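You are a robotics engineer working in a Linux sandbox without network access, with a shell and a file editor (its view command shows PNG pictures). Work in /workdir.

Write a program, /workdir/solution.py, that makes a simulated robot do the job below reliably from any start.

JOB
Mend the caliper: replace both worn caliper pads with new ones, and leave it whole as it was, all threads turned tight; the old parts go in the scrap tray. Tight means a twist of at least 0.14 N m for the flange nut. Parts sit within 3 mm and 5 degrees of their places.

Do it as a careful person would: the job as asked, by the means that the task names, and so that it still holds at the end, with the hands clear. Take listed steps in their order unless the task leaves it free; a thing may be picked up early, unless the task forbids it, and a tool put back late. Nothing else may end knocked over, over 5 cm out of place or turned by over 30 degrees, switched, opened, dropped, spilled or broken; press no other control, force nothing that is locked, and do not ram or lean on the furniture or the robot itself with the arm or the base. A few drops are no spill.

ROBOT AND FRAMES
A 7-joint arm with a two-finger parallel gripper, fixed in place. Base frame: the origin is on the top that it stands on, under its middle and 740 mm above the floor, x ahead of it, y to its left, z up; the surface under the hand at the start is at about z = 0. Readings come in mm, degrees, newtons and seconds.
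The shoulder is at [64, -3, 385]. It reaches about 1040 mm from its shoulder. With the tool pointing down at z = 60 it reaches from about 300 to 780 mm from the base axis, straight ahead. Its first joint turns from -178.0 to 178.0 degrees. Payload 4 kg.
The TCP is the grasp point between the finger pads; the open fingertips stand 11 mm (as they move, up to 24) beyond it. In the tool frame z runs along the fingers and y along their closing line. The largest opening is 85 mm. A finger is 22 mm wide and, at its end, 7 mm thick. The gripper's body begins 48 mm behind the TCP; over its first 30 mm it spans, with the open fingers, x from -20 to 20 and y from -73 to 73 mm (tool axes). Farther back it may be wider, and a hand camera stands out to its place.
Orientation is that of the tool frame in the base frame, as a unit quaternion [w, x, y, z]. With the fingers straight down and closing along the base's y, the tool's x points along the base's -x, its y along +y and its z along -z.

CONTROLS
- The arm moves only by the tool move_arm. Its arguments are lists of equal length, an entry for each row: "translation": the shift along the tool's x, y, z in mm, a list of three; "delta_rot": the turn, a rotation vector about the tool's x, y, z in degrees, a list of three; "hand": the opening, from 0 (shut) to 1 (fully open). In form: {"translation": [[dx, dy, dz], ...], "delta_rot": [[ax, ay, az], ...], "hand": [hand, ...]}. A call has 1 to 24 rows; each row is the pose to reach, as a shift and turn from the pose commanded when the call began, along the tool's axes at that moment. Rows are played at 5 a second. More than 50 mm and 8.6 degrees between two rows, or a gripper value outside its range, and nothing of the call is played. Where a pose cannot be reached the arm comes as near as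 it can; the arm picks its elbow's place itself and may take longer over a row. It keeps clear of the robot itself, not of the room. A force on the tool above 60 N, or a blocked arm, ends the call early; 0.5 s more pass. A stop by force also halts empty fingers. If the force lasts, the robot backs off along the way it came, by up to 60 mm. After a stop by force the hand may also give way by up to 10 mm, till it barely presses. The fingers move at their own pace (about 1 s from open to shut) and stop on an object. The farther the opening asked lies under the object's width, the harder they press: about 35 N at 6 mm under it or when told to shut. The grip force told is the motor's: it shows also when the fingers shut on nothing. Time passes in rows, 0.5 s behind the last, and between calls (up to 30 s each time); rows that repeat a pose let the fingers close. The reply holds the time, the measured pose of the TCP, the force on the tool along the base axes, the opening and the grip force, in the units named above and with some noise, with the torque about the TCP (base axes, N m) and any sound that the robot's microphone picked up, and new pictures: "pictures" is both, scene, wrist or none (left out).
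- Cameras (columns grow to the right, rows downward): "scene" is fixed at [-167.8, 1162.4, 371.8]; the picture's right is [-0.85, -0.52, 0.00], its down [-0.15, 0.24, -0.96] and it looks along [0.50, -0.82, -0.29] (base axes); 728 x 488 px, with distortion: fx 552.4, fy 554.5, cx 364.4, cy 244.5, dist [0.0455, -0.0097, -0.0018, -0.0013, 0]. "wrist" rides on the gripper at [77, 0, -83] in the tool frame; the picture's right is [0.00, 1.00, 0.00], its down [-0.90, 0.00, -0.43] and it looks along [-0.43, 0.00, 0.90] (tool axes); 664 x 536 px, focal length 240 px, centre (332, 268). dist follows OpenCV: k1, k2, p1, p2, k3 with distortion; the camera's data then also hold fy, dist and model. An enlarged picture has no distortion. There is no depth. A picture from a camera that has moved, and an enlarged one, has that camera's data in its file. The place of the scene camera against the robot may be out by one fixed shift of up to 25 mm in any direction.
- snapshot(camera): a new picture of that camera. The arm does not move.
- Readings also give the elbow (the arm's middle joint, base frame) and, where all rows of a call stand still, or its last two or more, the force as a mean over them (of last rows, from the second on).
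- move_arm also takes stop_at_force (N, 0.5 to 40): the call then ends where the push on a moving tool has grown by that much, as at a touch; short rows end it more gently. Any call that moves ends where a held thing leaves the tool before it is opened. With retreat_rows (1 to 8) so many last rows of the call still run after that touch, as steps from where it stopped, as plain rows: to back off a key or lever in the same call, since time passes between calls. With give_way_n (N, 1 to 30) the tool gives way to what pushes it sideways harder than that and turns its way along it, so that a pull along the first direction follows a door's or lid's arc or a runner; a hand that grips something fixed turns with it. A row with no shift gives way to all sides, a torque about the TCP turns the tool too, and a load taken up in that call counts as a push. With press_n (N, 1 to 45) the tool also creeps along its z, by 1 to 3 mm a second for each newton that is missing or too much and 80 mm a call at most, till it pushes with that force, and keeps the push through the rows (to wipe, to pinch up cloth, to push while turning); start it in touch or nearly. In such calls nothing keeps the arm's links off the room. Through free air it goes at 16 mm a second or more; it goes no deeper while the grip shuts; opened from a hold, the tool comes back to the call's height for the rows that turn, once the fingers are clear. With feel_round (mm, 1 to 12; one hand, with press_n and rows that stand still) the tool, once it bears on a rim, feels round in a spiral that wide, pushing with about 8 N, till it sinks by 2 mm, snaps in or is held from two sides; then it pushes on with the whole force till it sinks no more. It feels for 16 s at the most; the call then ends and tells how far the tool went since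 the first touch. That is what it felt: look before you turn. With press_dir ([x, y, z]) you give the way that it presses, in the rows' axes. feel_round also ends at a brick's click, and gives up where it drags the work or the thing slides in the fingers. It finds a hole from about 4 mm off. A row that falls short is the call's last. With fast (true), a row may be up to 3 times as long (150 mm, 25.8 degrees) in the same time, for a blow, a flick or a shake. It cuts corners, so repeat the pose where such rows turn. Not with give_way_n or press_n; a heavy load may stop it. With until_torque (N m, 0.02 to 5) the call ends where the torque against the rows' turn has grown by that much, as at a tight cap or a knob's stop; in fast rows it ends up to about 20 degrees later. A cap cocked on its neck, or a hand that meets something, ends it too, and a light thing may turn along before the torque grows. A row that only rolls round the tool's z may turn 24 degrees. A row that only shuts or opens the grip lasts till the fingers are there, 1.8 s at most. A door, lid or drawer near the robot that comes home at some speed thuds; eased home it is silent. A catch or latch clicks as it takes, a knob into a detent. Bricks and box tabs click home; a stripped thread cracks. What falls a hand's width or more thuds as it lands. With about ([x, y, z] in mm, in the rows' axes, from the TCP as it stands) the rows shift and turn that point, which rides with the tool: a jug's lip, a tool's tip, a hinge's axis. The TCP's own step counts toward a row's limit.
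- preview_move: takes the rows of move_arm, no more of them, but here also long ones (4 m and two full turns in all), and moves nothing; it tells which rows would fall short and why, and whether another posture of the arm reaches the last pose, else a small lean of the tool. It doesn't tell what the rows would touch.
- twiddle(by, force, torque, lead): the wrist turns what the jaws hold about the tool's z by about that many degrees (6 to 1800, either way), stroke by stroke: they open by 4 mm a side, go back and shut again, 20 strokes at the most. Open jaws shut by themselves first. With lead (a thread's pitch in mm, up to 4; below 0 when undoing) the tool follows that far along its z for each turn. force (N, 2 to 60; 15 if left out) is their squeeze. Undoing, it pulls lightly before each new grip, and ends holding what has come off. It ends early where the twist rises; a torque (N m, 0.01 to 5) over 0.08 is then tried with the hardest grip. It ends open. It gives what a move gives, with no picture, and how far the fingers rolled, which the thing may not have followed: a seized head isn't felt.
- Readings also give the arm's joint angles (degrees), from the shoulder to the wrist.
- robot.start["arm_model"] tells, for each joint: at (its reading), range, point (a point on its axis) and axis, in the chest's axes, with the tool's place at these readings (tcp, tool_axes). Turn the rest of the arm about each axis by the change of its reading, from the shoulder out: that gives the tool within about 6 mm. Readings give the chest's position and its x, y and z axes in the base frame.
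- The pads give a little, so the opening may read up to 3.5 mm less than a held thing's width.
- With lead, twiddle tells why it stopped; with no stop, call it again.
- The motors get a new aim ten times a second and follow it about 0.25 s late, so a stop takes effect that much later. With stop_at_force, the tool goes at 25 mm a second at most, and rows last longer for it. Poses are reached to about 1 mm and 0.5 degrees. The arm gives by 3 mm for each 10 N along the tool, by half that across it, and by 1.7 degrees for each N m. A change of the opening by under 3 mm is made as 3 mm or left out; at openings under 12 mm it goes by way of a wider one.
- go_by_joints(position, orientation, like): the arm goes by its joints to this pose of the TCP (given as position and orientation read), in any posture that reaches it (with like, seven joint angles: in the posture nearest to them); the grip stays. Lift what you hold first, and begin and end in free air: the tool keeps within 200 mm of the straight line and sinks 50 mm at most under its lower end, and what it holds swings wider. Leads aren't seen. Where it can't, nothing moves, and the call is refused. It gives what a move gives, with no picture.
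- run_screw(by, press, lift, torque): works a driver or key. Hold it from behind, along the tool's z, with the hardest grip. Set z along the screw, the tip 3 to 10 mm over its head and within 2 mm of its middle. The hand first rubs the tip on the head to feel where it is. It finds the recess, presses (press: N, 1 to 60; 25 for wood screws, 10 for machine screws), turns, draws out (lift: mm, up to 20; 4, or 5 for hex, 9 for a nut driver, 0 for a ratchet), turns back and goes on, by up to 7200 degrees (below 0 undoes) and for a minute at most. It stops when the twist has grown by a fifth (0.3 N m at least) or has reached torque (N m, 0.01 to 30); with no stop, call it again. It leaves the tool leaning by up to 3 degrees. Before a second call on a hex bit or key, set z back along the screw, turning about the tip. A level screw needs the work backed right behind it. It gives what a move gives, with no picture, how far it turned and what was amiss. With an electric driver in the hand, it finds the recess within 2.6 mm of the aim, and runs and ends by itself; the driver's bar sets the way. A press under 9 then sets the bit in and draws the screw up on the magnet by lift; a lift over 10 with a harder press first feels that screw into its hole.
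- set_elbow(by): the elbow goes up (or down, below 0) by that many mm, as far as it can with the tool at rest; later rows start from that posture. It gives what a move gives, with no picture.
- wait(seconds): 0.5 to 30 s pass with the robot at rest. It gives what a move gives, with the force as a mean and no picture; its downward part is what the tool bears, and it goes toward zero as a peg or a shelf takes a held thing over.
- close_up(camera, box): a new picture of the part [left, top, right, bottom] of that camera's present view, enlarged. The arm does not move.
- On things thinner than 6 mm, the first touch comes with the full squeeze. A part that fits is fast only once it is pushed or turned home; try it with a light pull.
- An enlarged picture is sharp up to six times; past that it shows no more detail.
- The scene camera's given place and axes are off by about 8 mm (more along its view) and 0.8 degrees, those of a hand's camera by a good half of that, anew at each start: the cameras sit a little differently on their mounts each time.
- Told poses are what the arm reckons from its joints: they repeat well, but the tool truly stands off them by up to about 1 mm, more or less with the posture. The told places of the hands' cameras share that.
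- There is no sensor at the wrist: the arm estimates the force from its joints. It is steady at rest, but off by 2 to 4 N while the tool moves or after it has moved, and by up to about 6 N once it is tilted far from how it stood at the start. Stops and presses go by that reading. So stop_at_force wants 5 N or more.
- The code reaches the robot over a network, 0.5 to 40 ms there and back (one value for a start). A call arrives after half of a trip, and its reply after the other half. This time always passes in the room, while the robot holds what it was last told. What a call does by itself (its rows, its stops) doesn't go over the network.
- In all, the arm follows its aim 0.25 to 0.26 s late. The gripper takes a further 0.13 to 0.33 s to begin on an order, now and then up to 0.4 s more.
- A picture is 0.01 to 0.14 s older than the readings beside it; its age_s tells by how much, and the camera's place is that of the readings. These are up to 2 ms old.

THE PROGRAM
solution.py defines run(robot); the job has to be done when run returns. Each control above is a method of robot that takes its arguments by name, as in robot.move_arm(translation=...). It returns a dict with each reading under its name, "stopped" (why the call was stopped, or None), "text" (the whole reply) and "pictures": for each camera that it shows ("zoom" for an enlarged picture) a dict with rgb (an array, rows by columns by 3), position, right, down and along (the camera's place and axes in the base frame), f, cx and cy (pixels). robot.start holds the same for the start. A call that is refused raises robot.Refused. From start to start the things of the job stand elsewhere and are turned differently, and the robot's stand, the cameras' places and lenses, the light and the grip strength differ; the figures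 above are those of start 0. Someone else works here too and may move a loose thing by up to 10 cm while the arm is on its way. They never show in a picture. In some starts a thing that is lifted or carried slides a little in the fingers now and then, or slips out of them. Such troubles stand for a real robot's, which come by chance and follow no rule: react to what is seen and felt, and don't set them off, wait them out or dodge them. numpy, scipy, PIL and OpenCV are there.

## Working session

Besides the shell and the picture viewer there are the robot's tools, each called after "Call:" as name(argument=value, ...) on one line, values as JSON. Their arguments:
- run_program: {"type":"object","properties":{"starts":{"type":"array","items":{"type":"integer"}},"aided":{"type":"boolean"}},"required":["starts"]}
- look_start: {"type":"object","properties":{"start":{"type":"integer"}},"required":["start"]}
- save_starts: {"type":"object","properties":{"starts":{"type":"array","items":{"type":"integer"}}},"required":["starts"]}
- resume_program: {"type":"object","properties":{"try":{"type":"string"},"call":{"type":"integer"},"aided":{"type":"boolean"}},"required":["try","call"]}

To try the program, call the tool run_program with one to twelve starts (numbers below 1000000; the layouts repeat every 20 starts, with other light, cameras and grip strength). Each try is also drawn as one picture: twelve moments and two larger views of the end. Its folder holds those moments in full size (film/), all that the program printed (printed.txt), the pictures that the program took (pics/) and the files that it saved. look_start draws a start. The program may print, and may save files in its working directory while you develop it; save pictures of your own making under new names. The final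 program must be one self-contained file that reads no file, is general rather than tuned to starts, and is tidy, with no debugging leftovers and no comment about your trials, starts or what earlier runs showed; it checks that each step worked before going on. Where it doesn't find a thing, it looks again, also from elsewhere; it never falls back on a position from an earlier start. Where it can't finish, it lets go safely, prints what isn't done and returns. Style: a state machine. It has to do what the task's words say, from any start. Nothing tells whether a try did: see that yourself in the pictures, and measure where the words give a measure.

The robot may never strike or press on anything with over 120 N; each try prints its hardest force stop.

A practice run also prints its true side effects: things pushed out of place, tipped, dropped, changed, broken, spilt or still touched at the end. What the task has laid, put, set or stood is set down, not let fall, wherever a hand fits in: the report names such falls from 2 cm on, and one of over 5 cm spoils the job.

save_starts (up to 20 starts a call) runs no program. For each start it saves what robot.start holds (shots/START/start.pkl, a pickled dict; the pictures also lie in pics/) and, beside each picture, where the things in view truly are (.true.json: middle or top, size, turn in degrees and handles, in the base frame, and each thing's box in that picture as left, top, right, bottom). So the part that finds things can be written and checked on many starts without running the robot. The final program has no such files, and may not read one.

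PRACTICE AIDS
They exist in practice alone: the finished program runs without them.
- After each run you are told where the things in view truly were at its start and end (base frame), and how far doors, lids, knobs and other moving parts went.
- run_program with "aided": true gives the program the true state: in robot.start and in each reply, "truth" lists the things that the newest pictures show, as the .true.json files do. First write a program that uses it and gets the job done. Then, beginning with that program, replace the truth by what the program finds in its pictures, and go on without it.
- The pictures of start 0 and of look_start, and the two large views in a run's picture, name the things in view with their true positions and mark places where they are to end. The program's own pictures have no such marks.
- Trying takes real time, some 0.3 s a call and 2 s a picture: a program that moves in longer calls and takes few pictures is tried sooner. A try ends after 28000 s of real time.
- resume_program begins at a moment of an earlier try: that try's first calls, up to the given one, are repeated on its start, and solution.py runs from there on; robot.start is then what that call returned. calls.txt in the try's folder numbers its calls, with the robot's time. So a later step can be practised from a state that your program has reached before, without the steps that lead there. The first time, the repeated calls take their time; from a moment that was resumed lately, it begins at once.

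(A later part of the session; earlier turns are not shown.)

Call:
run_program(starts=[1,2,3,4,5,6,7,8], aided=true)

```text
start 1: the program ran to its end; ended at 971 s after 180 calls; force stops 0; side effects: none; picture: runs/009_start1/film.png
truly, at the start (base frame, mm): pad retainer middle [275.0, 430.0, 92.0], turned -90.0 degrees; new caliper pad middle [235.0, 200.0, 45.0], turned -90.0 degrees; new caliper pad middle [310.0, 200.0, 45.0], turned -90.0 degrees; flange nut middle [275.0, 500.0, 104.0], turned -90.0 degrees; flange nut middle [275.0, 360.0, 104.0], turned -90.0 degrees; worn caliper pad middle [256.0, 430.0, 73.0], turned -90.0 degrees; worn caliper pad middle [294.0, 430.0, 73.0], turned 90.0 degrees; scrap top [275.0, 680.0, 16.0], turned -90.0 degrees; brake caliper middle [275.0, 430.0, 63.0], turned -90.0 degrees; caliper board middle [305.0, 430.0, 13.0], turned -90.0 degrees; scrap tray middle [275.0, 680.0, 27.0], turned -90.0 degrees
truly, at the end (base frame, mm): pad retainer middle [275.0, 430.0, 92.0], turned -90.0 degrees; new caliper pad middle [260.0, 431.0, 73.0], turned -90.0 degrees; new caliper pad middle [290.0, 431.0, 73.0], turned 90.0 degrees; flange nut middle [275.0, 500.0, 104.0], turned -140.0 degrees; flange nut middle [275.0, 360.0, 104.0], turned -140.0 degrees; worn caliper pad middle [275.0, 730.0, 20.0], turned 180.0 degrees; worn caliper pad middle [275.0, 658.0, 20.0], turned 0.0 degrees; scrap top [275.0, 680.0, 16.0], turned -90.0 degrees; brake caliper middle [275.0, 430.0, 63.0], turned -90.0 degrees; caliper board middle [305.0, 430.0, 13.0], turned -90.0 degrees; caliper leaflet middle [568.0, 365.0, 133.0], turned -90.0 degrees; scrap tray middle [275.0, 680.0, 27.0], turned -90.0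 degrees
ose to the torque asked for fingers rolled: 476.0 strokes: 5
[([387.0, 331.0, 18.0], -120.0, 0), ([275.0, 360.0, 104.0], -141.0, 0)]
nut_up2 t 780.2 in hand [ 0.7  0.4 21.4] tilt 0 gap 16.8
nut_over t 782.8 in hand [ 0.4 -0.1 21.6] tilt 0 gap 16.8
on stud t 786.0 p [275.1, 499.9, 135.5] a [-90.2, -0.1, 0.1] F [-0.9, -1.2, 0.1] Tz 0.14 gap 16.8 gf 31.4 stopped in row 13: the force on the tool changed by as much as was asked; the commanded po
tw t 849.9 p [274.7, 499.9, 132.0] a [-310.6, -0.9, 0.0] F [-2.3, -0.1, 0.1] Tz 0.04 gap 26.1 gf 0.1  fingers rolled: 940.0 strokes: 6
tw t 910.2 p [275.2, 500.8, 130.4] a [-310.3, -0.5, 0.6] F [-2.4, -0.3, -1.4] Tz -0.01 gap 26.1 gf 0.0  fingers rolled: 720.0 strokes: 5
tw t 963.7 p [274.8, 500.5, 127.6] a [-231.4, 0.6, 1.1] F [-1.1, 0.2, -0.8] Tz 0.09 gap 26.4 gf 0.0 the twist at the wrist rose to the torque asked for fingers rolled: 502.0 strokes: 5
[([275.0, 500.0, 104.0], -140.0, 0), ([275.0, 360.0, 104.0], -140.0, 0)]
real 1364.5720167160034
................................................................................................................................................................................................................................................................................................................................................................................................................................................................................................................................................................................................................................................................................................................................................................................................................................................................................................................................................................................................................................................................................................................................................................................................................................................................................................................................................................................................................................................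............................................................................................................

start 2: the program ran to its end; ended at 500 s after 88 calls; force stops 0; side effects: none; picture: runs/009_start2/film.png
truly, at the start (base frame, mm): pad retainer middle [275.0, 430.0, 92.0], turned -90.0 degrees; new caliper pad middle [236.0, 200.0, 45.0], turned -90.0 degrees; new caliper pad middle [311.0, 200.0, 45.0], turned -90.0 degrees; flange nut middle [275.0, 500.0, 104.0], turned -90.0 degrees; flange nut middle [275.0, 360.0, 104.0], turned -90.0 degrees; worn caliper pad middle [256.0, 430.0, 73.0], turned -90.0 degrees; worn caliper pad middle [294.0, 430.0, 73.0], turned 90.0 degrees; scrap top [275.0, 680.0, 16.0], turned -90.0 degrees; brake caliper middle [275.0, 430.0, 63.0], turned -90.0 degrees; caliper board middle [305.0, 430.0, 13.0], turned -90.0 degrees; caliper leaflet middle [580.0, 430.0, 133.0], turned -90.0 degrees
truly, at the end (base frame, mm): pad retainer middle [396.0, 451.0, 19.0], turned -90.0 degrees; new caliper pad middle [236.0, 200.0, 45.0], turned -90.0 degrees; new caliper pad middle [311.0, 200.0, 45.0], turned -90.0 degrees; flange nut middle [388.0, 330.0, 18.0], turned -120.0 degrees; flange nut middle [388.0, 280.0, 18.0], turned -120.0 degrees; worn caliper pad middle [275.0, 726.0, 20.0], turned -180.0 degrees; worn caliper pad middle [293.0, 430.0, 73.0], turned 90.0 degrees; scrap top [275.0, 680.0, 16.0], turned -90.0 degrees; brake caliper middle [275.0, 430.0, 63.0], turned -90.0 degrees; caliper board middle [305.0, 430.0, 13.0], turned -90.0 degrees; scrap tray middle [275.0, 680.0, 27.0], turned -90.0 degrees; caliper leaflet middle [580.0, 430.0, 133.0], turned -90.0 degrees
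59.0 in hand [-29.2   1.   22.5] tilt 0 gap 22.0
touch t 461.4 p [395.2, 480.5, 42.3] a [-90.3, -0.0, 0.2] F [-1.2, -1.7, -0.2] Tz 0.08 gap 22.0 gf 40.6 stopped in row 9: the force on the tool changed by as much as was asked; the commanded pos
worn_up t 477.3 in hand [16.1  0.6 39.5] tilt 0 gap 27.9
worn_low t 482.1 in hand [17.9  0.6 39.5] tilt 69 gap 27.9
down t 485.5 p [275.1, 691.4, 53.2] a [-89.8, 27.1, 0.0] F [-0.9, 1.3, -3.7] Tz -0.11 gap 27.9 gf 39.5 stopped in row 14: the force on the tool changed by as much as was asked; the commanded po
[([275.0, 726.0, 20.0], -180.0, 90), ([294.0, 430.0, 73.0], 90.0, 0)]
worn_up t 498.7 in hand [35.5  0.6 54.4] tilt 0 gap 0.0
worn_up t 498.7 p [283.0, 429.8, 137.2] a [0.0, -41.9, 0.4] F [-1.6, -0.7, 1.1] Tz -0.23 gap 0.0 gf 24.7 stopped in row 6: the held thing left the tool; the commanded pose is now the measured one
[('worn caliper pad', [275.0, 726.0, 20.0], -180.0, 90), ('worn caliper pad', [293.0, 430.0, 73.0], 90.0, 0)]
LOST worn_up
.........................................................................................................................................................................................................................................................................................................................................................................................................................................................................................................................................................................................................................................................................................................................................................................................................................................................................................................................................................................................................................................................................................................................................................................................................................................................................................................................................................................................................................................................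...................................................................................................

start 3: the program ran to its end; ended at 975 s after 180 calls; force stops 0; side effects: none; picture: runs/009_start3/film.png
truly, at the start (base frame, mm): pad retainer middle [225.0, 480.0, 92.0], turned -90.0 degrees; new caliper pad middle [186.0, 250.0, 45.0], turned -90.0 degrees; new caliper pad middle [261.0, 250.0, 45.0], turned -90.0 degrees; flange nut middle [225.0, 550.0, 104.0], turned -90.0 degrees; flange nut middle [225.0, 410.0, 104.0], turned -90.0 degrees; worn caliper pad middle [206.0, 480.0, 73.0], turned -90.0 degrees; worn caliper pad middle [244.0, 480.0, 73.0], turned 90.0 degrees; scrap top [225.0, 730.0, 16.0], turned -90.0 degrees; caliper leaflet middle [520.0, 525.0, 133.0], turned -93.0 degrees; blue shorts middle [245.0, -24.0, 33.0], its own corners (two of the hem, then the upper outer ends) [[237.0, -76.0, 1.0], [354.0, -71.0, 1.0], [368.0, 37.0, 3.0], [219.0, 64.0, 3.0]], the middle of its top edge [324.0, -8.0, 1.0], 18% lying open
truly, at the end (base frame, mm): pad retainer middle [225.0, 481.0, 92.0], turned -90.0 degrees; new caliper pad middle [210.0, 480.0, 73.0], turned -90.0 degrees; new caliper pad middle [240.0, 480.0, 73.0], turned 90.0 degrees; flange nut middle [225.0, 550.0, 104.0], turned -141.0 degrees; flange nut middle [225.0, 410.0, 104.0], turned -141.0 degrees; worn caliper pad middle [225.0, 775.0, 20.0], turned -180.0 degrees; worn caliper pad middle [225.0, 706.0, 20.0], turned 0.0 degrees; scrap top [225.0, 730.0, 16.0], turned -90.0 degrees; brake caliper middle [225.0, 480.0, 63.0], turned -90.0 degrees; caliper board middle [255.0, 480.0, 13.0], turned -90.0 degrees; caliper leaflet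 middle [520.0, 525.0, 133.0], turned -93.0 degrees; scrap tray middle [225.0, 730.0, 27.0], turned -90.0 degrees
 to the torque asked for fingers rolled: 502.0 strokes: 5
[([336.0, 380.0, 18.0], -120.0, 0), ([225.0, 410.0, 104.0], -141.0, 0)]
nut_up2 t 783.7 in hand [-0.3 -0.1 21.2] tilt 0 gap 16.8
nut_over t 786.4 in hand [-0.1 -0.2 21.4] tilt 0 gap 16.8
on stud t 789.8 p [225.2, 550.3, 134.7] a [-90.2, -0.1, -0.1] F [-0.7, 0.5, -1.4] Tz 0.09 gap 16.8 gf 31.1 stopped in row 14: the force on the tool changed by as much as was asked; the commanded po
tw t 853.8 p [224.9, 550.1, 130.9] a [-300.4, -0.6, 0.1] F [-0.8, -1.6, -1.0] Tz -0.15 gap 26.4 gf 0.1  fingers rolled: 930.0 strokes: 6
tw t 913.5 p [224.8, 550.3, 127.8] a [-300.4, -1.0, 0.6] F [0.2, -0.8, -1.9] Tz 0.02 gap 26.4 gf 0.0  fingers rolled: 720.0 strokes: 5
tw t 966.7 p [225.3, 549.4, 125.3] a [-232.1, 0.1, 0.9] F [-2.0, -0.4, -0.6] Tz -0.15 gap 26.4 gf 0.1 the twist at the wrist rose to the torque asked for fingers rolled: 502.0 strokes: 5
[([225.0, 550.0, 104.0], -141.0, 0), ([225.0, 410.0, 104.0], -141.0, 0)]
real 1382.0280356407166
.......................................................................................................................................................................................................................................................................................................................................................................................................................................................................................................................................................................................................................................................................................................................................................................................................................................................................................................................................................................................................................................................................................................................................................................................................................................................................................................................................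.....................................................................................................................................................................................................................

start 4: the program ran to its end; ended at 507 s after 88 calls; force stops 0; side effects: none; picture: runs/009_start4/film.png
truly, at the start (base frame, mm): pad retainer middle [225.0, 530.0, 92.0], turned -90.0 degrees; new caliper pad middle [185.0, 300.0, 45.0], turned -90.0 degrees; new caliper pad middle [260.0, 300.0, 45.0], turned -90.0 degrees; flange nut middle [225.0, 600.0, 104.0], turned -90.0 degrees; flange nut middle [225.0, 460.0, 104.0], turned -90.0 degrees; worn caliper pad middle [206.0, 530.0, 73.0], turned -90.0 degrees; worn caliper pad middle [244.0, 530.0, 73.0], turned 90.0 degrees; scrap top [225.0, 780.0, 16.0], turned -90.0 degrees; brake caliper middle [225.0, 530.0, 63.0], turned -90.0 degrees; caliper board middle [255.0, 530.0, 13.0], turned -90.0 degrees; caliper leaflet middle [529.0, 534.0, 133.0], turned -89.0 degrees
truly, at the end (base frame, mm): pad retainer middle [345.0, 551.0, 19.0], turned -90.0 degrees; new caliper pad middle [185.0, 300.0, 45.0], turned -90.0 degrees; new caliper pad middle [260.0, 300.0, 45.0], turned -90.0 degrees; flange nut middle [337.0, 430.0, 18.0], turned -120.0 degrees; flange nut middle [337.0, 381.0, 18.0], turned -120.0 degrees; worn caliper pad middle [225.0, 825.0, 20.0], turned -180.0 degrees; worn caliper pad middle [243.0, 529.0, 73.0], turned 90.0 degrees; scrap top [225.0, 780.0, 16.0], turned -90.0 degrees; brake caliper middle [225.0, 530.0, 63.0], turned -90.0 degrees; caliper board middle [255.0, 530.0, 13.0], turned -90.0 degrees; caliper leaflet middle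 [529.0, 534.0, 133.0], turned -89.0 degrees; scrap tray middle [225.0, 780.0, 27.0], turned -90.0 degrees
 the commanded pos
ret_up t 460.7 in hand [-29.5  -0.1  23.4] tilt 0 gap 22.1
ret_low t 463.2 in hand [-29.    0.3  23.7] tilt 0 gap 22.1
touch t 465.7 p [345.2, 580.3, 43.0] a [-90.3, -0.1, 0.1] F [-2.8, -1.5, 0.9] Tz -0.08 gap 22.1 gf 29.8 stopped in row 9: the force on the tool changed by as much as was asked; the commanded pos
worn_up t 482.0 in hand [16.4 -0.2 39.6] tilt 0 gap 27.9
worn_low t 486.9 in hand [18.3  0.8 38.4] tilt 68 gap 27.9
down t 490.8 p [225.1, 792.0, 43.5] a [-89.8, 27.7, 0.1] F [-0.1, -3.5, 3.7] Tz -0.31 gap 27.9 gf 29.9 
[([225.0, 825.0, 20.0], -180.0, 90), ([244.0, 530.0, 73.0], 90.0, 0)]
worn_up t 505.5 in hand [41.4 -0.6 62. ] tilt 0 gap 0.0
worn_up t 505.5 p [232.4, 529.6, 146.8] a [-0.1, -41.9, -0.1] F [-1.1, -3.4, 5.8] Tz 0.37 gap 0.0 gf 11.9 stopped in row 7: the held thing left the tool; the commanded pose is now the measured one
[('worn caliper pad', [225.0, 825.0, 20.0], -180.0, 90), ('worn caliper pad', [243.0, 529.0, 73.0], 90.0, 0)]
LOST worn_up
..............................................................................................................................................................................................................................................................................................................................................................................................................................................................................................................................................................................................................................................................................................................................................................................................................................................................................................................................................................................................................................................................................................................................................................................................................................................................................................................................................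..............................................................................................................................................................................................................

start 5: the program ran to its end; ended at 982 s after 180 calls; force stops 0; side effects: none; picture: runs/009_start5/film.png
truly, at the start (base frame, mm): pad retainer middle [275.0, 430.0, 92.0], turned -90.0 degrees; new caliper pad middle [236.0, 200.0, 45.0], turned -90.0 degrees; new caliper pad middle [311.0, 200.0, 45.0], turned -90.0 degrees; flange nut middle [275.0, 500.0, 104.0], turned -90.0 degrees; flange nut middle [275.0, 360.0, 104.0], turned -90.0 degrees; worn caliper pad middle [256.0, 430.0, 73.0], turned -90.0 degrees; worn caliper pad middle [294.0, 430.0, 73.0], turned 90.0 degrees; scrap top [275.0, 680.0, 16.0], turned -90.0 degrees; brake caliper middle [275.0, 430.0, 63.0], turned -90.0 degrees; caliper board middle [305.0, 430.0, 13.0], turned -90.0 degrees
truly, at the end (base frame, mm): pad retainer middle [275.0, 430.0, 92.0], turned -90.0 degrees; new caliper pad middle [260.0, 430.0, 73.0], turned -90.0 degrees; new caliper pad middle [290.0, 430.0, 73.0], turned 90.0 degrees; flange nut middle [275.0, 500.0, 104.0], turned -142.0 degrees; flange nut middle [275.0, 360.0, 104.0], turned -141.0 degrees; worn caliper pad middle [274.0, 725.0, 20.0], turned -180.0 degrees; worn caliper pad middle [275.0, 658.0, 20.0], turned 0.0 degrees; scrap top [275.0, 680.0, 16.0], turned -90.0 degrees; brake caliper middle [275.0, 430.0, 63.0], turned -90.0 degrees; caliper board middle [305.0, 430.0, 13.0], turned -90.0 degrees; caliper leaflet middle [566.0, 360.0, 133.0], turned -92.0 degrees; scrap tray middle [275.0, 680.0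, 27.0], turned -90.0 degrees
rist rose to the torque asked for fingers rolled: 296.0 strokes: 4
[([386.0, 329.0, 18.0], -120.0, 0), ([275.0, 360.0, 104.0], -141.0, 0)]
nut_up2 t 790.0 in hand [-1.4 -0.4 21.5] tilt 0 gap 16.8
nut_over t 792.8 in hand [-1.4 -0.5 20.7] tilt 0 gap 16.8
on stud t 795.6 p [275.4, 500.7, 134.7] a [-90.0, 0.2, -0.1] F [3.5, 3.9, 1.4] Tz -0.01 gap 16.8 gf 36.3 stopped in row 11: the force on the tool changed by as much as was asked; the commanded po
tw t 859.5 p [275.1, 500.0, 131.1] a [-310.2, -1.1, 0.0] F [1.0, 1.2, -0.3] Tz 0.02 gap 26.0 gf 0.1  fingers rolled: 940.0 strokes: 6
tw t 919.3 p [275.0, 500.1, 128.7] a [-310.5, -0.9, 0.5] F [0.2, 1.3, 0.6] Tz -0.17 gap 26.0 gf 0.2  fingers rolled: 720.0 strokes: 5
tw t 973.1 p [274.8, 500.2, 126.4] a [-231.6, 0.5, 1.0] F [0.0, 1.0, 0.1] Tz -0.05 gap 26.0 gf 0.0 the twist at the wrist rose to the torque asked for fingers rolled: 502.0 strokes: 5
[([275.0, 500.0, 104.0], -142.0, 0), ([275.0, 360.0, 104.0], -141.0, 0)]
real 1300.0840501785278
...........................................................................................................................................................................................................................................................................................................................................................................................................................................................................................................................................................................................................................................................................................................................................................................................................................................................................................................................................................................................................................................................................................................................................................................................................................................................................................................................................................................................................................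.................................................................................................................................

start 6: the program ran to its end; ended at 978 s after 180 calls; force stops 0; side effects: none; picture: runs/009_start6/film.png
truly, at the start (base frame, mm): pad retainer middle [225.0, 480.0, 92.0], turned -90.0 degrees; new caliper pad middle [186.0, 250.0, 45.0], turned -90.0 degrees; new caliper pad middle [261.0, 250.0, 45.0], turned -90.0 degrees; flange nut middle [225.0, 550.0, 104.0], turned -90.0 degrees; flange nut middle [225.0, 410.0, 104.0], turned -90.0 degrees; worn caliper pad middle [206.0, 480.0, 73.0], turned -90.0 degrees; worn caliper pad middle [244.0, 480.0, 73.0], turned 90.0 degrees; scrap top [225.0, 730.0, 16.0], turned -90.0 degrees; brake caliper middle [225.0, 480.0, 63.0], turned -90.0 degrees; caliper board middle [255.0, 480.0, 13.0], turned -90.0 degrees
truly, at the end (base frame, mm): pad retainer middle [225.0, 481.0, 92.0], turned -90.0 degrees; new caliper pad middle [210.0, 480.0, 73.0], turned -90.0 degrees; new caliper pad middle [240.0, 480.0, 73.0], turned 90.0 degrees; flange nut middle [225.0, 550.0, 104.0], turned -141.0 degrees; flange nut middle [225.0, 410.0, 104.0], turned -140.0 degrees; worn caliper pad middle [225.0, 778.0, 20.0], turned 180.0 degrees; worn caliper pad middle [224.0, 710.0, 20.0], turned 0.0 degrees; scrap top [225.0, 730.0, 16.0], turned -90.0 degrees; brake caliper middle [225.0, 480.0, 63.0], turned -90.0 degrees; caliper board middle [255.0, 480.0, 13.0], turned -90.0 degrees; caliper leaflet middle [518.0, 496.0, 133.0], turned -87.0 degrees; scrap tray middle [225.0, 730.0, 27.0], turned -90.0 degrees
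se to the torque asked for fingers rolled: 502.0 strokes: 5
[([337.0, 381.0, 18.0], -120.0, 0), ([225.0, 410.0, 104.0], -140.0, 0)]
nut_up2 t 786.3 in hand [-0.5 -0.1 21.6] tilt 1 gap 16.8
nut_over t 789.7 in hand [ 0.3 -0.2 21. ] tilt 1 gap 16.8
on stud t 793.0 p [224.9, 550.0, 134.7] a [-90.0, 0.2, -0.0] F [-1.7, -0.9, -2.0] Tz 0.27 gap 16.8 gf 32.9 stopped in row 14: the force on the tool changed by as much as was asked; the commanded po
tw t 856.7 p [225.5, 549.3, 130.5] a [-300.3, -0.5, 0.1] F [-2.1, -0.1, -2.0] Tz 0.26 gap 26.0 gf 0.0  fingers rolled: 930.0 strokes: 6
tw t 916.4 p [225.3, 549.8, 127.9] a [-300.3, -0.5, 0.5] F [-2.1, -0.5, -2.2] Tz 0.08 gap 26.0 gf 0.0  fingers rolled: 720.0 strokes: 5
tw t 970.1 p [225.2, 549.3, 125.5] a [-231.7, 0.2, 0.7] F [-1.1, 0.3, -2.2] Tz 0.09 gap 26.5 gf 0.0 the twist at the wrist rose to the torque asked for fingers rolled: 502.0 strokes: 5
[([225.0, 550.0, 104.0], -141.0, 0), ([225.0, 410.0, 104.0], -140.0, 0)]
real 1367.9095137119293
.........................................................................................................................................................................................................................................................................................................................................................................................................................................................................................................................................................................................................................................................................................................................................................................................................................................................................................................................................................................................................................................................................................................................................................................................................................................................................................................................................................................................................................................................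...................................................................................................

start 7: the program ran to its end; ended at 974 s after 180 calls; force stops 0; side effects: none; picture: runs/009_start7/film.png
truly, at the start (base frame, mm): pad retainer middle [275.0, 480.0, 92.0], turned -90.0 degrees; new caliper pad middle [235.0, 250.0, 45.0], turned -90.0 degrees; new caliper pad middle [310.0, 250.0, 45.0], turned -90.0 degrees; flange nut middle [275.0, 550.0, 104.0], turned -90.0 degrees; flange nut middle [275.0, 410.0, 104.0], turned -90.0 degrees; worn caliper pad middle [256.0, 480.0, 73.0], turned -90.0 degrees; worn caliper pad middle [294.0, 480.0, 73.0], turned 90.0 degrees; scrap top [275.0, 730.0, 16.0], turned -90.0 degrees; brake caliper middle [275.0, 480.0, 63.0], turned -90.0 degrees; caliper board middle [305.0, 480.0, 13.0], turned -90.0 degrees
truly, at the end (base frame, mm): pad retainer middle [275.0, 481.0, 92.0], turned -90.0 degrees; new caliper pad middle [261.0, 481.0, 73.0], turned -90.0 degrees; new caliper pad middle [289.0, 480.0, 73.0], turned 90.0 degrees; flange nut middle [275.0, 550.0, 104.0], turned -140.0 degrees; flange nut middle [275.0, 410.0, 104.0], turned -141.0 degrees; worn caliper pad middle [276.0, 776.0, 20.0], turned 180.0 degrees; worn caliper pad middle [275.0, 707.0, 20.0], turned 0.0 degrees; scrap top [275.0, 730.0, 16.0], turned -90.0 degrees; brake caliper middle [275.0, 480.0, 63.0], turned -90.0 degrees; caliper board middle [305.0, 480.0, 13.0], turned -90.0 degrees; caliper leaflet middle [570.0, 447.0, 133.0], turned -88.0 degrees; scrap tray middle [275.0, 730.0, 27.0], turned -90.0 degrees
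ose to the torque asked for fingers rolled: 297.0 strokes: 4
[([388.0, 379.0, 18.0], -120.0, 0), ([275.0, 410.0, 104.0], -141.0, 0)]
nut_up2 t 783.0 in hand [ 0.6  0.  21.3] tilt 1 gap 16.8
nut_over t 785.7 in hand [ 0.2 -0.2 21.1] tilt 1 gap 16.8
on stud t 788.8 p [274.5, 549.2, 134.5] a [-89.8, -0.0, -0.2] F [0.5, -1.0, 1.2] Tz -0.14 gap 16.8 gf 30.7 stopped in row 13: the force on the tool changed by as much as was asked; the commanded po
tw t 851.9 p [274.4, 549.8, 131.2] a [-300.3, -0.7, -0.0] F [1.7, 0.3, 1.6] Tz -0.03 gap 26.4 gf 0.1  fingers rolled: 930.0 strokes: 6
tw t 911.7 p [274.4, 550.0, 128.5] a [-300.5, -0.3, 0.4] F [-0.1, 1.1, -2.2] Tz -0.09 gap 26.4 gf 0.0  fingers rolled: 720.0 strokes: 5
tw t 966.1 p [274.6, 549.8, 125.6] a [-231.7, 0.3, 0.9] F [2.7, -0.6, -0.4] Tz -0.07 gap 26.4 gf 0.0 the twist at the wrist rose to the torque asked for fingers rolled: 502.0 strokes: 5
[([275.0, 550.0, 104.0], -140.0, 0), ([275.0, 410.0, 104.0], -141.0, 0)]
real 1310.188708782196
.........................................................................................................................................................................................................................................................................................................................................................................................................................................................................................................................................................................................................................................................................................................................................................................................................................................................................................................................................................................................................................................................................................................................................................................................................................................................................................................................................................................................................................................................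...................................................................................................

start 8: the program ran to its end; ended at 1395 s after 186 calls; force stops 0; side effects: none; picture: runs/009_start8/film.png
truly, at the start (base frame, mm): pad retainer middle [275.0, 530.0, 92.0], turned -90.0 degrees; new caliper pad middle [235.0, 300.0, 45.0], turned -90.0 degrees; new caliper pad middle [310.0, 300.0, 45.0], turned -90.0 degrees; flange nut middle [275.0, 600.0, 104.0], turned -90.0 degrees; flange nut middle [275.0, 460.0, 104.0], turned -90.0 degrees; worn caliper pad middle [256.0, 530.0, 73.0], turned -90.0 degrees; worn caliper pad middle [294.0, 530.0, 73.0], turned 90.0 degrees; scrap top [275.0, 780.0, 16.0], turned -90.0 degrees
truly, at the end (base frame, mm): pad retainer middle [275.0, 530.0, 92.0], turned -91.0 degrees; new caliper pad middle [260.0, 531.0, 73.0], turned -90.0 degrees; new caliper pad middle [289.0, 530.0, 73.0], turned 90.0 degrees; flange nut middle [275.0, 600.0, 104.0], turned -139.0 degrees; flange nut middle [274.0, 460.0, 104.0], turned -141.0 degrees; worn caliper pad middle [274.0, 825.0, 20.0], turned 180.0 degrees; worn caliper pad middle [273.0, 758.0, 20.0], turned 0.0 degrees; scrap top [275.0, 780.0, 16.0], turned -90.0 degrees; brake caliper middle [275.0, 530.0, 63.0], turned -90.0 degrees; caliper board middle [305.0, 530.0, 13.0], turned -90.0 degrees; caliper leaflet middle [579.0, 530.0, 133.0], turned -90.0 degrees; scrap tray middle [275.0, 780.0, 27.0], turned -90.0 degrees
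 stopped in row 14: the force on the tool changed by as much as was asked; the commanded po
tw t 1066.8 p [275.6, 600.2, 132.5] a [-290.0, -0.5, -0.1] F [0.0, 0.4, -0.7] Tz -0.1 gap 26.4 gf 0.0  fingers rolled: 920.0 strokes: 6
tw t 1126.2 p [275.6, 600.6, 130.4] a [-289.8, -0.9, 0.8] F [0.8, 1.0, 1.5] Tz 0.05 gap 26.4 gf 0.1  fingers rolled: 720.0 strokes: 5
tw t 1194.8 p [274.6, 601.2, 128.8] a [-288.8, -0.8, 0.9] F [0.7, -0.2, 0.4] Tz 0.03 gap 26.7 gf 0.2  fingers rolled: 720.0 strokes: 6
tw t 1263.5 p [275.6, 603.7, 128.9] a [-287.2, -0.2, 1.4] F [-0.7, 1.5, -0.2] Tz 0.06 gap 27.5 gf 0.0  fingers rolled: 720.0 strokes: 5
tw t 1327.0 p [275.8, 601.1, 128.7] a [-174.7, 1.1, 0.1] F [0.2, 2.4, 0.3] Tz -0.07 gap 26.7 gf 0.2  fingers rolled: 429.0 strokes: 7
tw t 1390.3 p [275.6, 599.5, 128.4] a [-110.8, 0.7, -0.8] F [0.0, 2.6, -1.3] Tz 0.05 gap 27.5 gf 0.1  fingers rolled: 477.0 strokes: 8
[([275.0, 600.0, 104.0], -139.0, 0), ([274.0, 460.0, 104.0], -141.0, 0)]
real 1776.0688960552216
.........................................................................................................................................................................................................................................................................................................................................................................................................................................................................................................................................................................................................................................................................................................................................................................................................................................................................................................................................................................................................................................................................................................................................................................................................................................................................................................................................................................................................................................................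...................................................................................................
```

```bash
cd /workdir; grep -H -E 'MOVED|LOST|!!|now|real|Error' runs/009*/printed.txt | cut -c1-300
```

```text
runs/009_start1/printed.txt:real 1364.5720167160034
runs/009_start2/printed.txt:worn_up t 498.7 p [283.0, 429.8, 137.2] a [0.0, -41.9, 0.4] F [-1.6, -0.7, 1.1] Tz -0.23 gap 0.0 gf 24.7 stopped in row 6: the held thing left the tool; the commanded pose is now the measured one
runs/009_start2/printed.txt:LOST worn_up
runs/009_start3/printed.txt:real 1382.0280356407166
runs/009_start4/printed.txt:worn_up t 505.5 p [232.4, 529.6, 146.8] a [-0.1, -41.9, -0.1] F [-1.1, -3.4, 5.8] Tz 0.37 gap 0.0 gf 11.9 stopped in row 7: the held thing left the tool; the commanded pose is now the measured one
runs/009_start4/printed.txt:LOST worn_up
runs/009_start5/printed.txt:real 1300.0840501785278
runs/009_start6/printed.txt:real 1367.9095137119293
runs/009_start7/printed.txt:real 1310.188708782196
runs/009_start8/printed.txt:real 1776.0688960552216
```

```bash
cd /workdir; grep -v '^\.\.\.' runs/009_start8/printed.txt | sed -e 's/stopped in row.*//' | cut -c1-190 | grep -v -E '^\[|nut_(up|low)'; for s in 1 2 3 4 5 6 7; do echo == $s; grep -E '^(worn|new|ret|down|insert|seat)' runs/009_start$s/printed.txt | sed -e 's/ t [0-9.]* in hand//; s/stopped in row.*/S/; s/ t [0-9.]* p / /; s/ a \[.*Tz [-0-9.]*//; s/ gf [0-9.]*//; s/ gap [0-9.]*//; s/  */ /g' | tr '\n' '|' ; echo; done
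```

```text
tw t 81.9 p [275.5, 460.7, 129.1] a [69.6, -0.1, 0.6] F [1.5, 1.1, -1.1] Tz -0.04 gap 26.4 gf 0.1  fingers rolled: -850.0 strokes: 5
tw t 150.9 p [275.3, 460.8, 132.4] a [89.8, -0.3, 0.3] F [1.0, 0.0, -1.5] Tz -0.1 gap 26.4 gf 0.0  fingers rolled: -740.0 strokes: 5
tw t 218.3 p [275.8, 459.8, 140.3] a [89.1, -0.7, 0.1] F [0.2, 0.4, -1.5] Tz 0.01 gap 16.8 gf 21.1 it has come off its thread and is still held fingers rolled: -720.0 strokes: 5
touch t 227.8 p [386.4, 380.0, 39.1] a [-89.8, 0.0, -0.0] F [1.7, 0.1, 1.2] Tz 0.01 gap 16.8 gf 20.8 
tw t 300.9 p [275.2, 600.2, 129.1] a [69.8, -0.1, 0.5] F [1.3, 1.1, -0.8] Tz 0.0 gap 26.4 gf 0.0  fingers rolled: -850.0 strokes: 5
tw t 370.6 p [275.4, 600.4, 132.0] a [69.8, -1.0, 0.3] F [0.8, 0.9, -0.9] Tz 0.03 gap 26.4 gf 0.0  fingers rolled: -720.0 strokes: 5
tw t 437.7 p [275.8, 599.9, 139.3] a [69.5, -0.5, -0.1] F [-2.4, 0.5, -3.0] Tz -0.14 gap 16.8 gf 20.9 it has come off its thread and is still held fingers rolled: -720.0 strokes: 5
touch t 446.7 p [387.1, 430.2, 38.8] a [-89.6, 0.1, 0.1] F [-0.3, 0.8, 0.8] Tz -0.09 gap 16.8 gf 20.8 
ret_up t 457.9 in hand [-29.2   0.   22.9] tilt 1 gap 23.2
ret_low t 460.6 in hand [-29.1  -0.6  23.9] tilt 1 gap 23.2
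touch t 463.0 p [395.4, 580.1, 42.7] a [-90.2, -0.2, -0.0] F [0.5, -1.1, -2.5] Tz -0.07 gap 23.2 gf 20.6 
worn_up t 479.4 in hand [16.8 -0.1 39.7] tilt 0 gap 28.1
worn_low t 484.2 in hand [17.9 -0.2 37.7] tilt 69 gap 28.1
down t 488.0 p [275.3, 792.5, 43.0] a [-90.1, 27.1, -0.1] F [1.0, 2.1, 1.2] Tz -0.02 gap 28.1 gf 21.0 
worn_up t 505.5 in hand [19.5 -0.4 36.4] tilt 0 gap 28.1
worn_low t 510.3 in hand [17.1 -1.4 37.4] tilt 69 gap 28.1
down t 514.2 p [274.7, 724.6, 42.9] a [-89.9, 27.2, -0.1] F [3.2, 0.8, 1.1] Tz 0.29 gap 28.1 gf 20.3 
new_up t 529.3 in hand [ 0.1  4.6 40.3] tilt 0 gap 4.9
new_over t 532.2 in hand [-0.3  4.8 40.1] tilt 0 gap 4.9
insert t 537.3 p [255.0, 530.6, 113.0] a [-90.0, 0.0, -0.2] F [1.0, 2.2, -3.8] Tz 0.09 gap 4.9 gf 18.2 
new_up t 553.6 in hand [-0.1 -4.8 40.4] tilt 0 gap 4.9
new_over t 561.3 in hand [-1.2 -6.4 39.5] tilt 0 gap 4.9
insert t 566.3 p [295.7, 531.2, 112.6] a [-89.7, 0.2, -0.0] F [0.7, 1.9, -1.2] Tz -0.05 gap 4.9 gf 19.6 
ret_up2 t 576.1 in hand [-29.   -1.6  23.9] tilt 2 gap 23.2
ret_over t 578.6 in hand [-29.7  -1.8  24.2] tilt 3 gap 22.9
seat t 582.2 p [275.3, 559.4, 114.9] a [-89.8, 0.0, -0.0] F [-0.2, -0.5, 0.0] Tz 0.13 gap 22.9 gf 20.6 
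nut_over t 596.2 in hand [-0.  -1.  21.2] tilt 0 gap 16.8
on stud t 599.5 p [275.7, 460.1, 134.6] a [-90.3, -0.2, -0.0] F [-0.1, 1.4, 2.9] Tz -0.01 gap 16.8 gf 20.7 
tw t 663.8 p [275.7, 460.4, 132.4] a [-320.0, -0.3, -0.0] F [1.0, 1.5, 1.7] Tz 0.08 gap 26.4 gf 0.0  fingers rolled: 950.0 strokes: 6
tw t 735.6 p [276.0, 460.8, 129.4] a [-320.4, -0.5, 0.3] F [-1.3, 0.4, 0.4] Tz 0.08 gap 26.4 gf 0.0  fingers rolled: 900.0 strokes: 6
tw t 800.2 p [275.1, 460.4, 127.8] a [-320.0, -0.6, 0.7] F [1.9, 0.5, 1.1] Tz 0.04 gap 26.4 gf 0.1  fingers rolled: 720.0 strokes: 5
tw t 861.5 p [275.4, 460.7, 127.8] a [-320.0, -0.6, 0.8] F [0.3, 0.5, 0.2] Tz -0.06 gap 29.6 gf 0.1  fingers rolled: 600.0 strokes: 6
tw t 921.9 p [275.0, 460.6, 127.1] a [-319.2, -0.9, 1.1] F [-0.5, -0.3, 0.1] Tz 0.02 gap 29.6 gf 0.0  fingers rolled: 600.0 strokes: 6
tw t 982.8 p [275.3, 461.3, 126.9] a [-319.2, -0.9, 1.3] F [1.5, -0.9, -0.4] Tz 0.03 gap 29.6 gf 0.0  fingers rolled: 600.0 strokes: 5
nut_over t 1000.3 in hand [ 0.2 -0.9 21.5] tilt 0 gap 16.8
on stud t 1003.7 p [275.8, 600.1, 135.2] a [-90.0, 0.0, -0.0] F [-1.0, -0.4, -0.2] Tz 0.02 gap 16.8 gf 21.2 
tw t 1066.8 p [275.6, 600.2, 132.5] a [-290.0, -0.5, -0.1] F [0.0, 0.4, -0.7] Tz -0.1 gap 26.4 gf 0.0  fingers rolled: 920.0 strokes: 6
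tw t 1126.2 p [275.6, 600.6, 130.4] a [-289.8, -0.9, 0.8] F [0.8, 1.0, 1.5] Tz 0.05 gap 26.4 gf 0.1  fingers rolled: 720.0 strokes: 5
tw t 1194.8 p [274.6, 601.2, 128.8] a [-288.8, -0.8, 0.9] F [0.7, -0.2, 0.4] Tz 0.03 gap 26.7 gf 0.2  fingers rolled: 720.0 strokes: 6
tw t 1263.5 p [275.6, 603.7, 128.9] a [-287.2, -0.2, 1.4] F [-0.7, 1.5, -0.2] Tz 0.06 gap 27.5 gf 0.0  fingers rolled: 720.0 strokes: 5
tw t 1327.0 p [275.8, 601.1, 128.7] a [-174.7, 1.1, 0.1] F [0.2, 2.4, 0.3] Tz -0.07 gap 26.7 gf 0.2  fingers rolled: 429.0 strokes: 7
tw t 1390.3 p [275.6, 599.5, 128.4] a [-110.8, 0.7, -0.8] F [0.0, 2.6, -1.3] Tz 0.05 gap 27.5 gf 0.1  fingers rolled: 477.0 strokes: 8
real 1776.0688960552216
== 1
ret_up [-28.8 0. 22.5] tilt 0|ret_low [-27.9 -1. 27.2] tilt 7|worn_up [19.3 0.6 42.9] tilt 0|worn_low [17.1 -0.3 43.7] tilt 65|down [275.4, 691.5, 42.1] |worn_up [18.1 0.4 37.5] tilt 0|worn_low [17.9 -0.3 37.5] tilt 68|down [275.7, 624.2, 42.7] |new_up [-0.5 4.9 40.4] tilt 0|new_over [-0.4 5.6 40.3] tilt 0|insert [255.1, 430.6, 113.4] S|new_up [ 0.2 -5.3 39.8] tilt 0|new_over [-0. -6.2 39.6] tilt 0|insert [295.7, 430.5, 113.2] S|ret_up2 [-29.4 0. 22.9] tilt 1|ret_over [-28.7 -0.1 22.7] tilt 1|seat [275.7, 458.8, 114.8] S|
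== 2
ret_up [-29.2 0.5 22.8] tilt 0|ret_low [-29.2 1. 22.5] tilt 0|worn_up [16.1 0.6 39.5] tilt 0|worn_low [17.9 0.6 39.5] tilt 69|down [275.1, 691.4, 53.2] S|worn_up [35.5 0.6 54.4] tilt 0|worn_up [283.0, 429.8, 137.2] S|
== 3
ret_up [-28.9 0.3 23.6] tilt 0|ret_low [-28.3 -0.1 23.5] tilt 0|worn_up [16.4 -0.6 39.5] tilt 0|worn_low [15.5 -0.2 40.2] tilt 69|down [225.6, 741.5, 43.5] |worn_up [18.5 0.6 37.9] tilt 0|worn_low [17.4 -0.2 37.5] tilt 69|down [225.1, 674.3, 53.3] S|new_up [-0.2 6. 40.6] tilt 0|new_over [-0.2 5.1 40.5] tilt 0|insert [204.6, 479.9, 113.2] S|new_up [-0.6 -5.1 39.5] tilt 0|new_over [-1. -5.1 39.4] tilt 0|insert [245.5, 481.1, 112.5] S|ret_up2 [-28.7 0. 22.2] tilt 0|ret_over [-29. -0. 21.7] tilt 0|seat [224.8, 509.5, 113.8] S|
== 4
ret_up [-29.5 -0.1 23.4] tilt 0|ret_low [-29. 0.3 23.7] tilt 0|worn_up [16.4 -0.2 39.6] tilt 0|worn_low [18.3 0.8 38.4] tilt 68|down [225.1, 792.0, 43.5] |worn_up [41.4 -0.6 62. ] tilt 0|worn_up [232.4, 529.6, 146.8] S|
== 5
ret_up [-28.2 -0.3 21.9] tilt 0|ret_low [-28.4 -0.2 21.8] tilt 0|worn_up [15.8 -0.8 40.8] tilt 0|worn_low [15.2 -1.1 41.5] tilt 69|down [274.5, 691.6, 43.2] |worn_up [19. 0.2 37.6] tilt 0|worn_low [17.8 -0. 37. ] tilt 69|down [275.7, 624.9, 44.4] |new_up [ 0.4 5.2 39.5] tilt 0|new_over [-0.2 5.6 39.6] tilt 0|insert [254.8, 430.6, 112.8] S|new_up [-0.6 -4.8 40. ] tilt 0|new_over [-0.9 -6.1 40. ] tilt 0|insert [295.8, 430.8, 113.3] S|ret_up2 [-29.4 -0.4 22.8] tilt 1|ret_over [-29.1 -0. 23.6] tilt 1|seat [275.1, 459.8, 115.2] S|
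== 6
ret_up [-29.1 0.2 22.3] tilt 0|ret_low [-29.2 0.1 22.8] tilt 0|worn_up [16.2 0.4 39.9] tilt 0|worn_low [17.2 -0.2 39.9] tilt 68|down [224.5, 742.0, 57.2] S|worn_up [19.2 0.8 37.3] tilt 0|worn_low [20.4 0.4 37.8] tilt 69|down [225.3, 673.9, 43.6] S|new_up [-0.3 5.6 39.8] tilt 0|new_over [ 0.2 5.6 44.9] tilt 0|insert [204.6, 480.1, 118.0] S|new_up [ 0.1 -5.8 39.6] tilt 0|new_over [ 1.5 -5.7 39.7] tilt 0|insert [245.7, 479.2, 112.9] S|ret_up2 [-28.7 -0.3 22.6] tilt 0|ret_over [-29. 0.4 23.1] tilt 0|seat [225.3, 509.6, 114.6] S|
== 7
ret_up [-29.2 0.5 23.1] tilt 1|ret_low [-29.4 -0. 23. ] tilt 1|worn_up [15.9 0.8 39.7] tilt 0|worn_low [16.7 0. 39.8] tilt 69|down [275.5, 741.4, 42.9] |worn_up [19.3 0. 37.4] tilt 0|worn_low [18.7 0.1 37.1] tilt 69|down [274.7, 675.7, 52.5] S|new_up [ 0.5 5.4 40.9] tilt 0|new_over [ 0.4 5.5 41.2] tilt 0|insert [254.7, 480.0, 114.1] S|new_up [ 0.6 -6. 40. ] tilt 0|new_over [ 0.1 -4.9 40.4] tilt 0|insert [295.6, 480.6, 156.4] S|ret_up2 [-28.8 0.9 23.5] tilt 0|ret_over [-29.1 0.3 22.9] tilt 0|seat [274.9, 509.3, 115.0] S|
```

```bash
cd /workdir; cat > dev/data.py <<'EOF'
import pickle, cv2, numpy as np
def load(run):
    log=pickle.load(open(f'/workdir/runs/{run}/log.pkl','rb'))
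    for e in log:
        e['pic']['rgb']=cv2.imdecode(np.frombuffer(e['pic']['rgb'],np.uint8),1)
    return log
def show(ims, out='/tmp/m.png', cols=3, scale=0.8):
    ims=[cv2.resize(i,None,fx=scale,fy=scale,interpolation=cv2.INTER_AREA) for i in ims]
    h=max(i.shape[0] for i in ims); w=max(i.shape[1] for i in ims)
    M=np.zeros((h*((len(ims)+cols-1)//cols),w*cols,3),np.uint8)
    for k,i in enumerate(ims): M[k//cols*h:k//cols*h+i.shape[0],k%cols*w:k%cols*w+i.shape[1]]=i
    cv2.imwrite(out,M[...,::-1])
EOF
cd dev; python3 -c "
from data import *
L=load('009_start2'); print([e['tag'] for e in L])
a=[e['pic']['rgb'] for e in L if e['tag'] in('worn_up','worn_low','worn_in')]
L=load('009_start5')
b=[e['pic']['rgb'] for e in L if e['tag'] in('worn_up',)]
show(a+b[1:],cols=3,scale=0.7)
"
```

```text
['survey', 'cal', 'fingers', 'cal', 'fingers', 'cal', 'fingers', 'cal', 'fingers', 'nut_on', 'nut_up', 'nut_low', 'nut_on', 'nut_up', 'nut_low', 'ret_on', 'ret_up', 'ret_low', 'tray', 'worn_in', 'worn_up', 'worn_low', 'worn_tray', 'tray', 'worn_in', 'worn_up', 'worn_up_lost', 'scene_lost']
```

View /tmp/m.png

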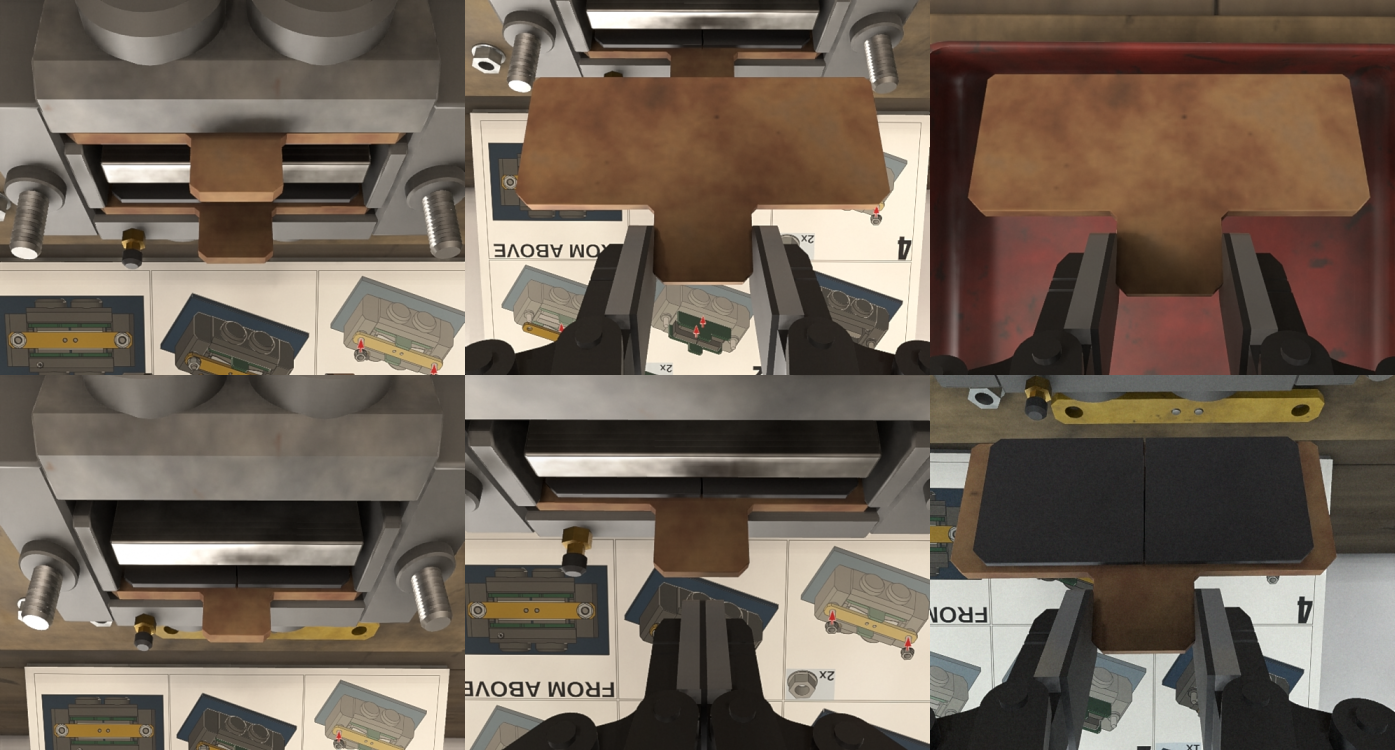

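```bash
cd /workdir/dev; python3 -c "
from data import *
ims=[]
for s,tags in ((3,(('cal',0),('fingers',1),('nut_board',0),('nut_over',1))),(5,(('cal',1),('fingers',2),('nut_board',1),('ret_over',0))),(6,(('cal_open',0),('new_rack',0),('new_over',0),('nut_on',1)))):
    L=load('009_start%d'%s)
    for t,i in tags: ims.append([e for e in L if e['tag']==t][i]['pic']['rgb'])
show(ims,cols=4,scale=0.7)
"
```

```text
(no output)
```

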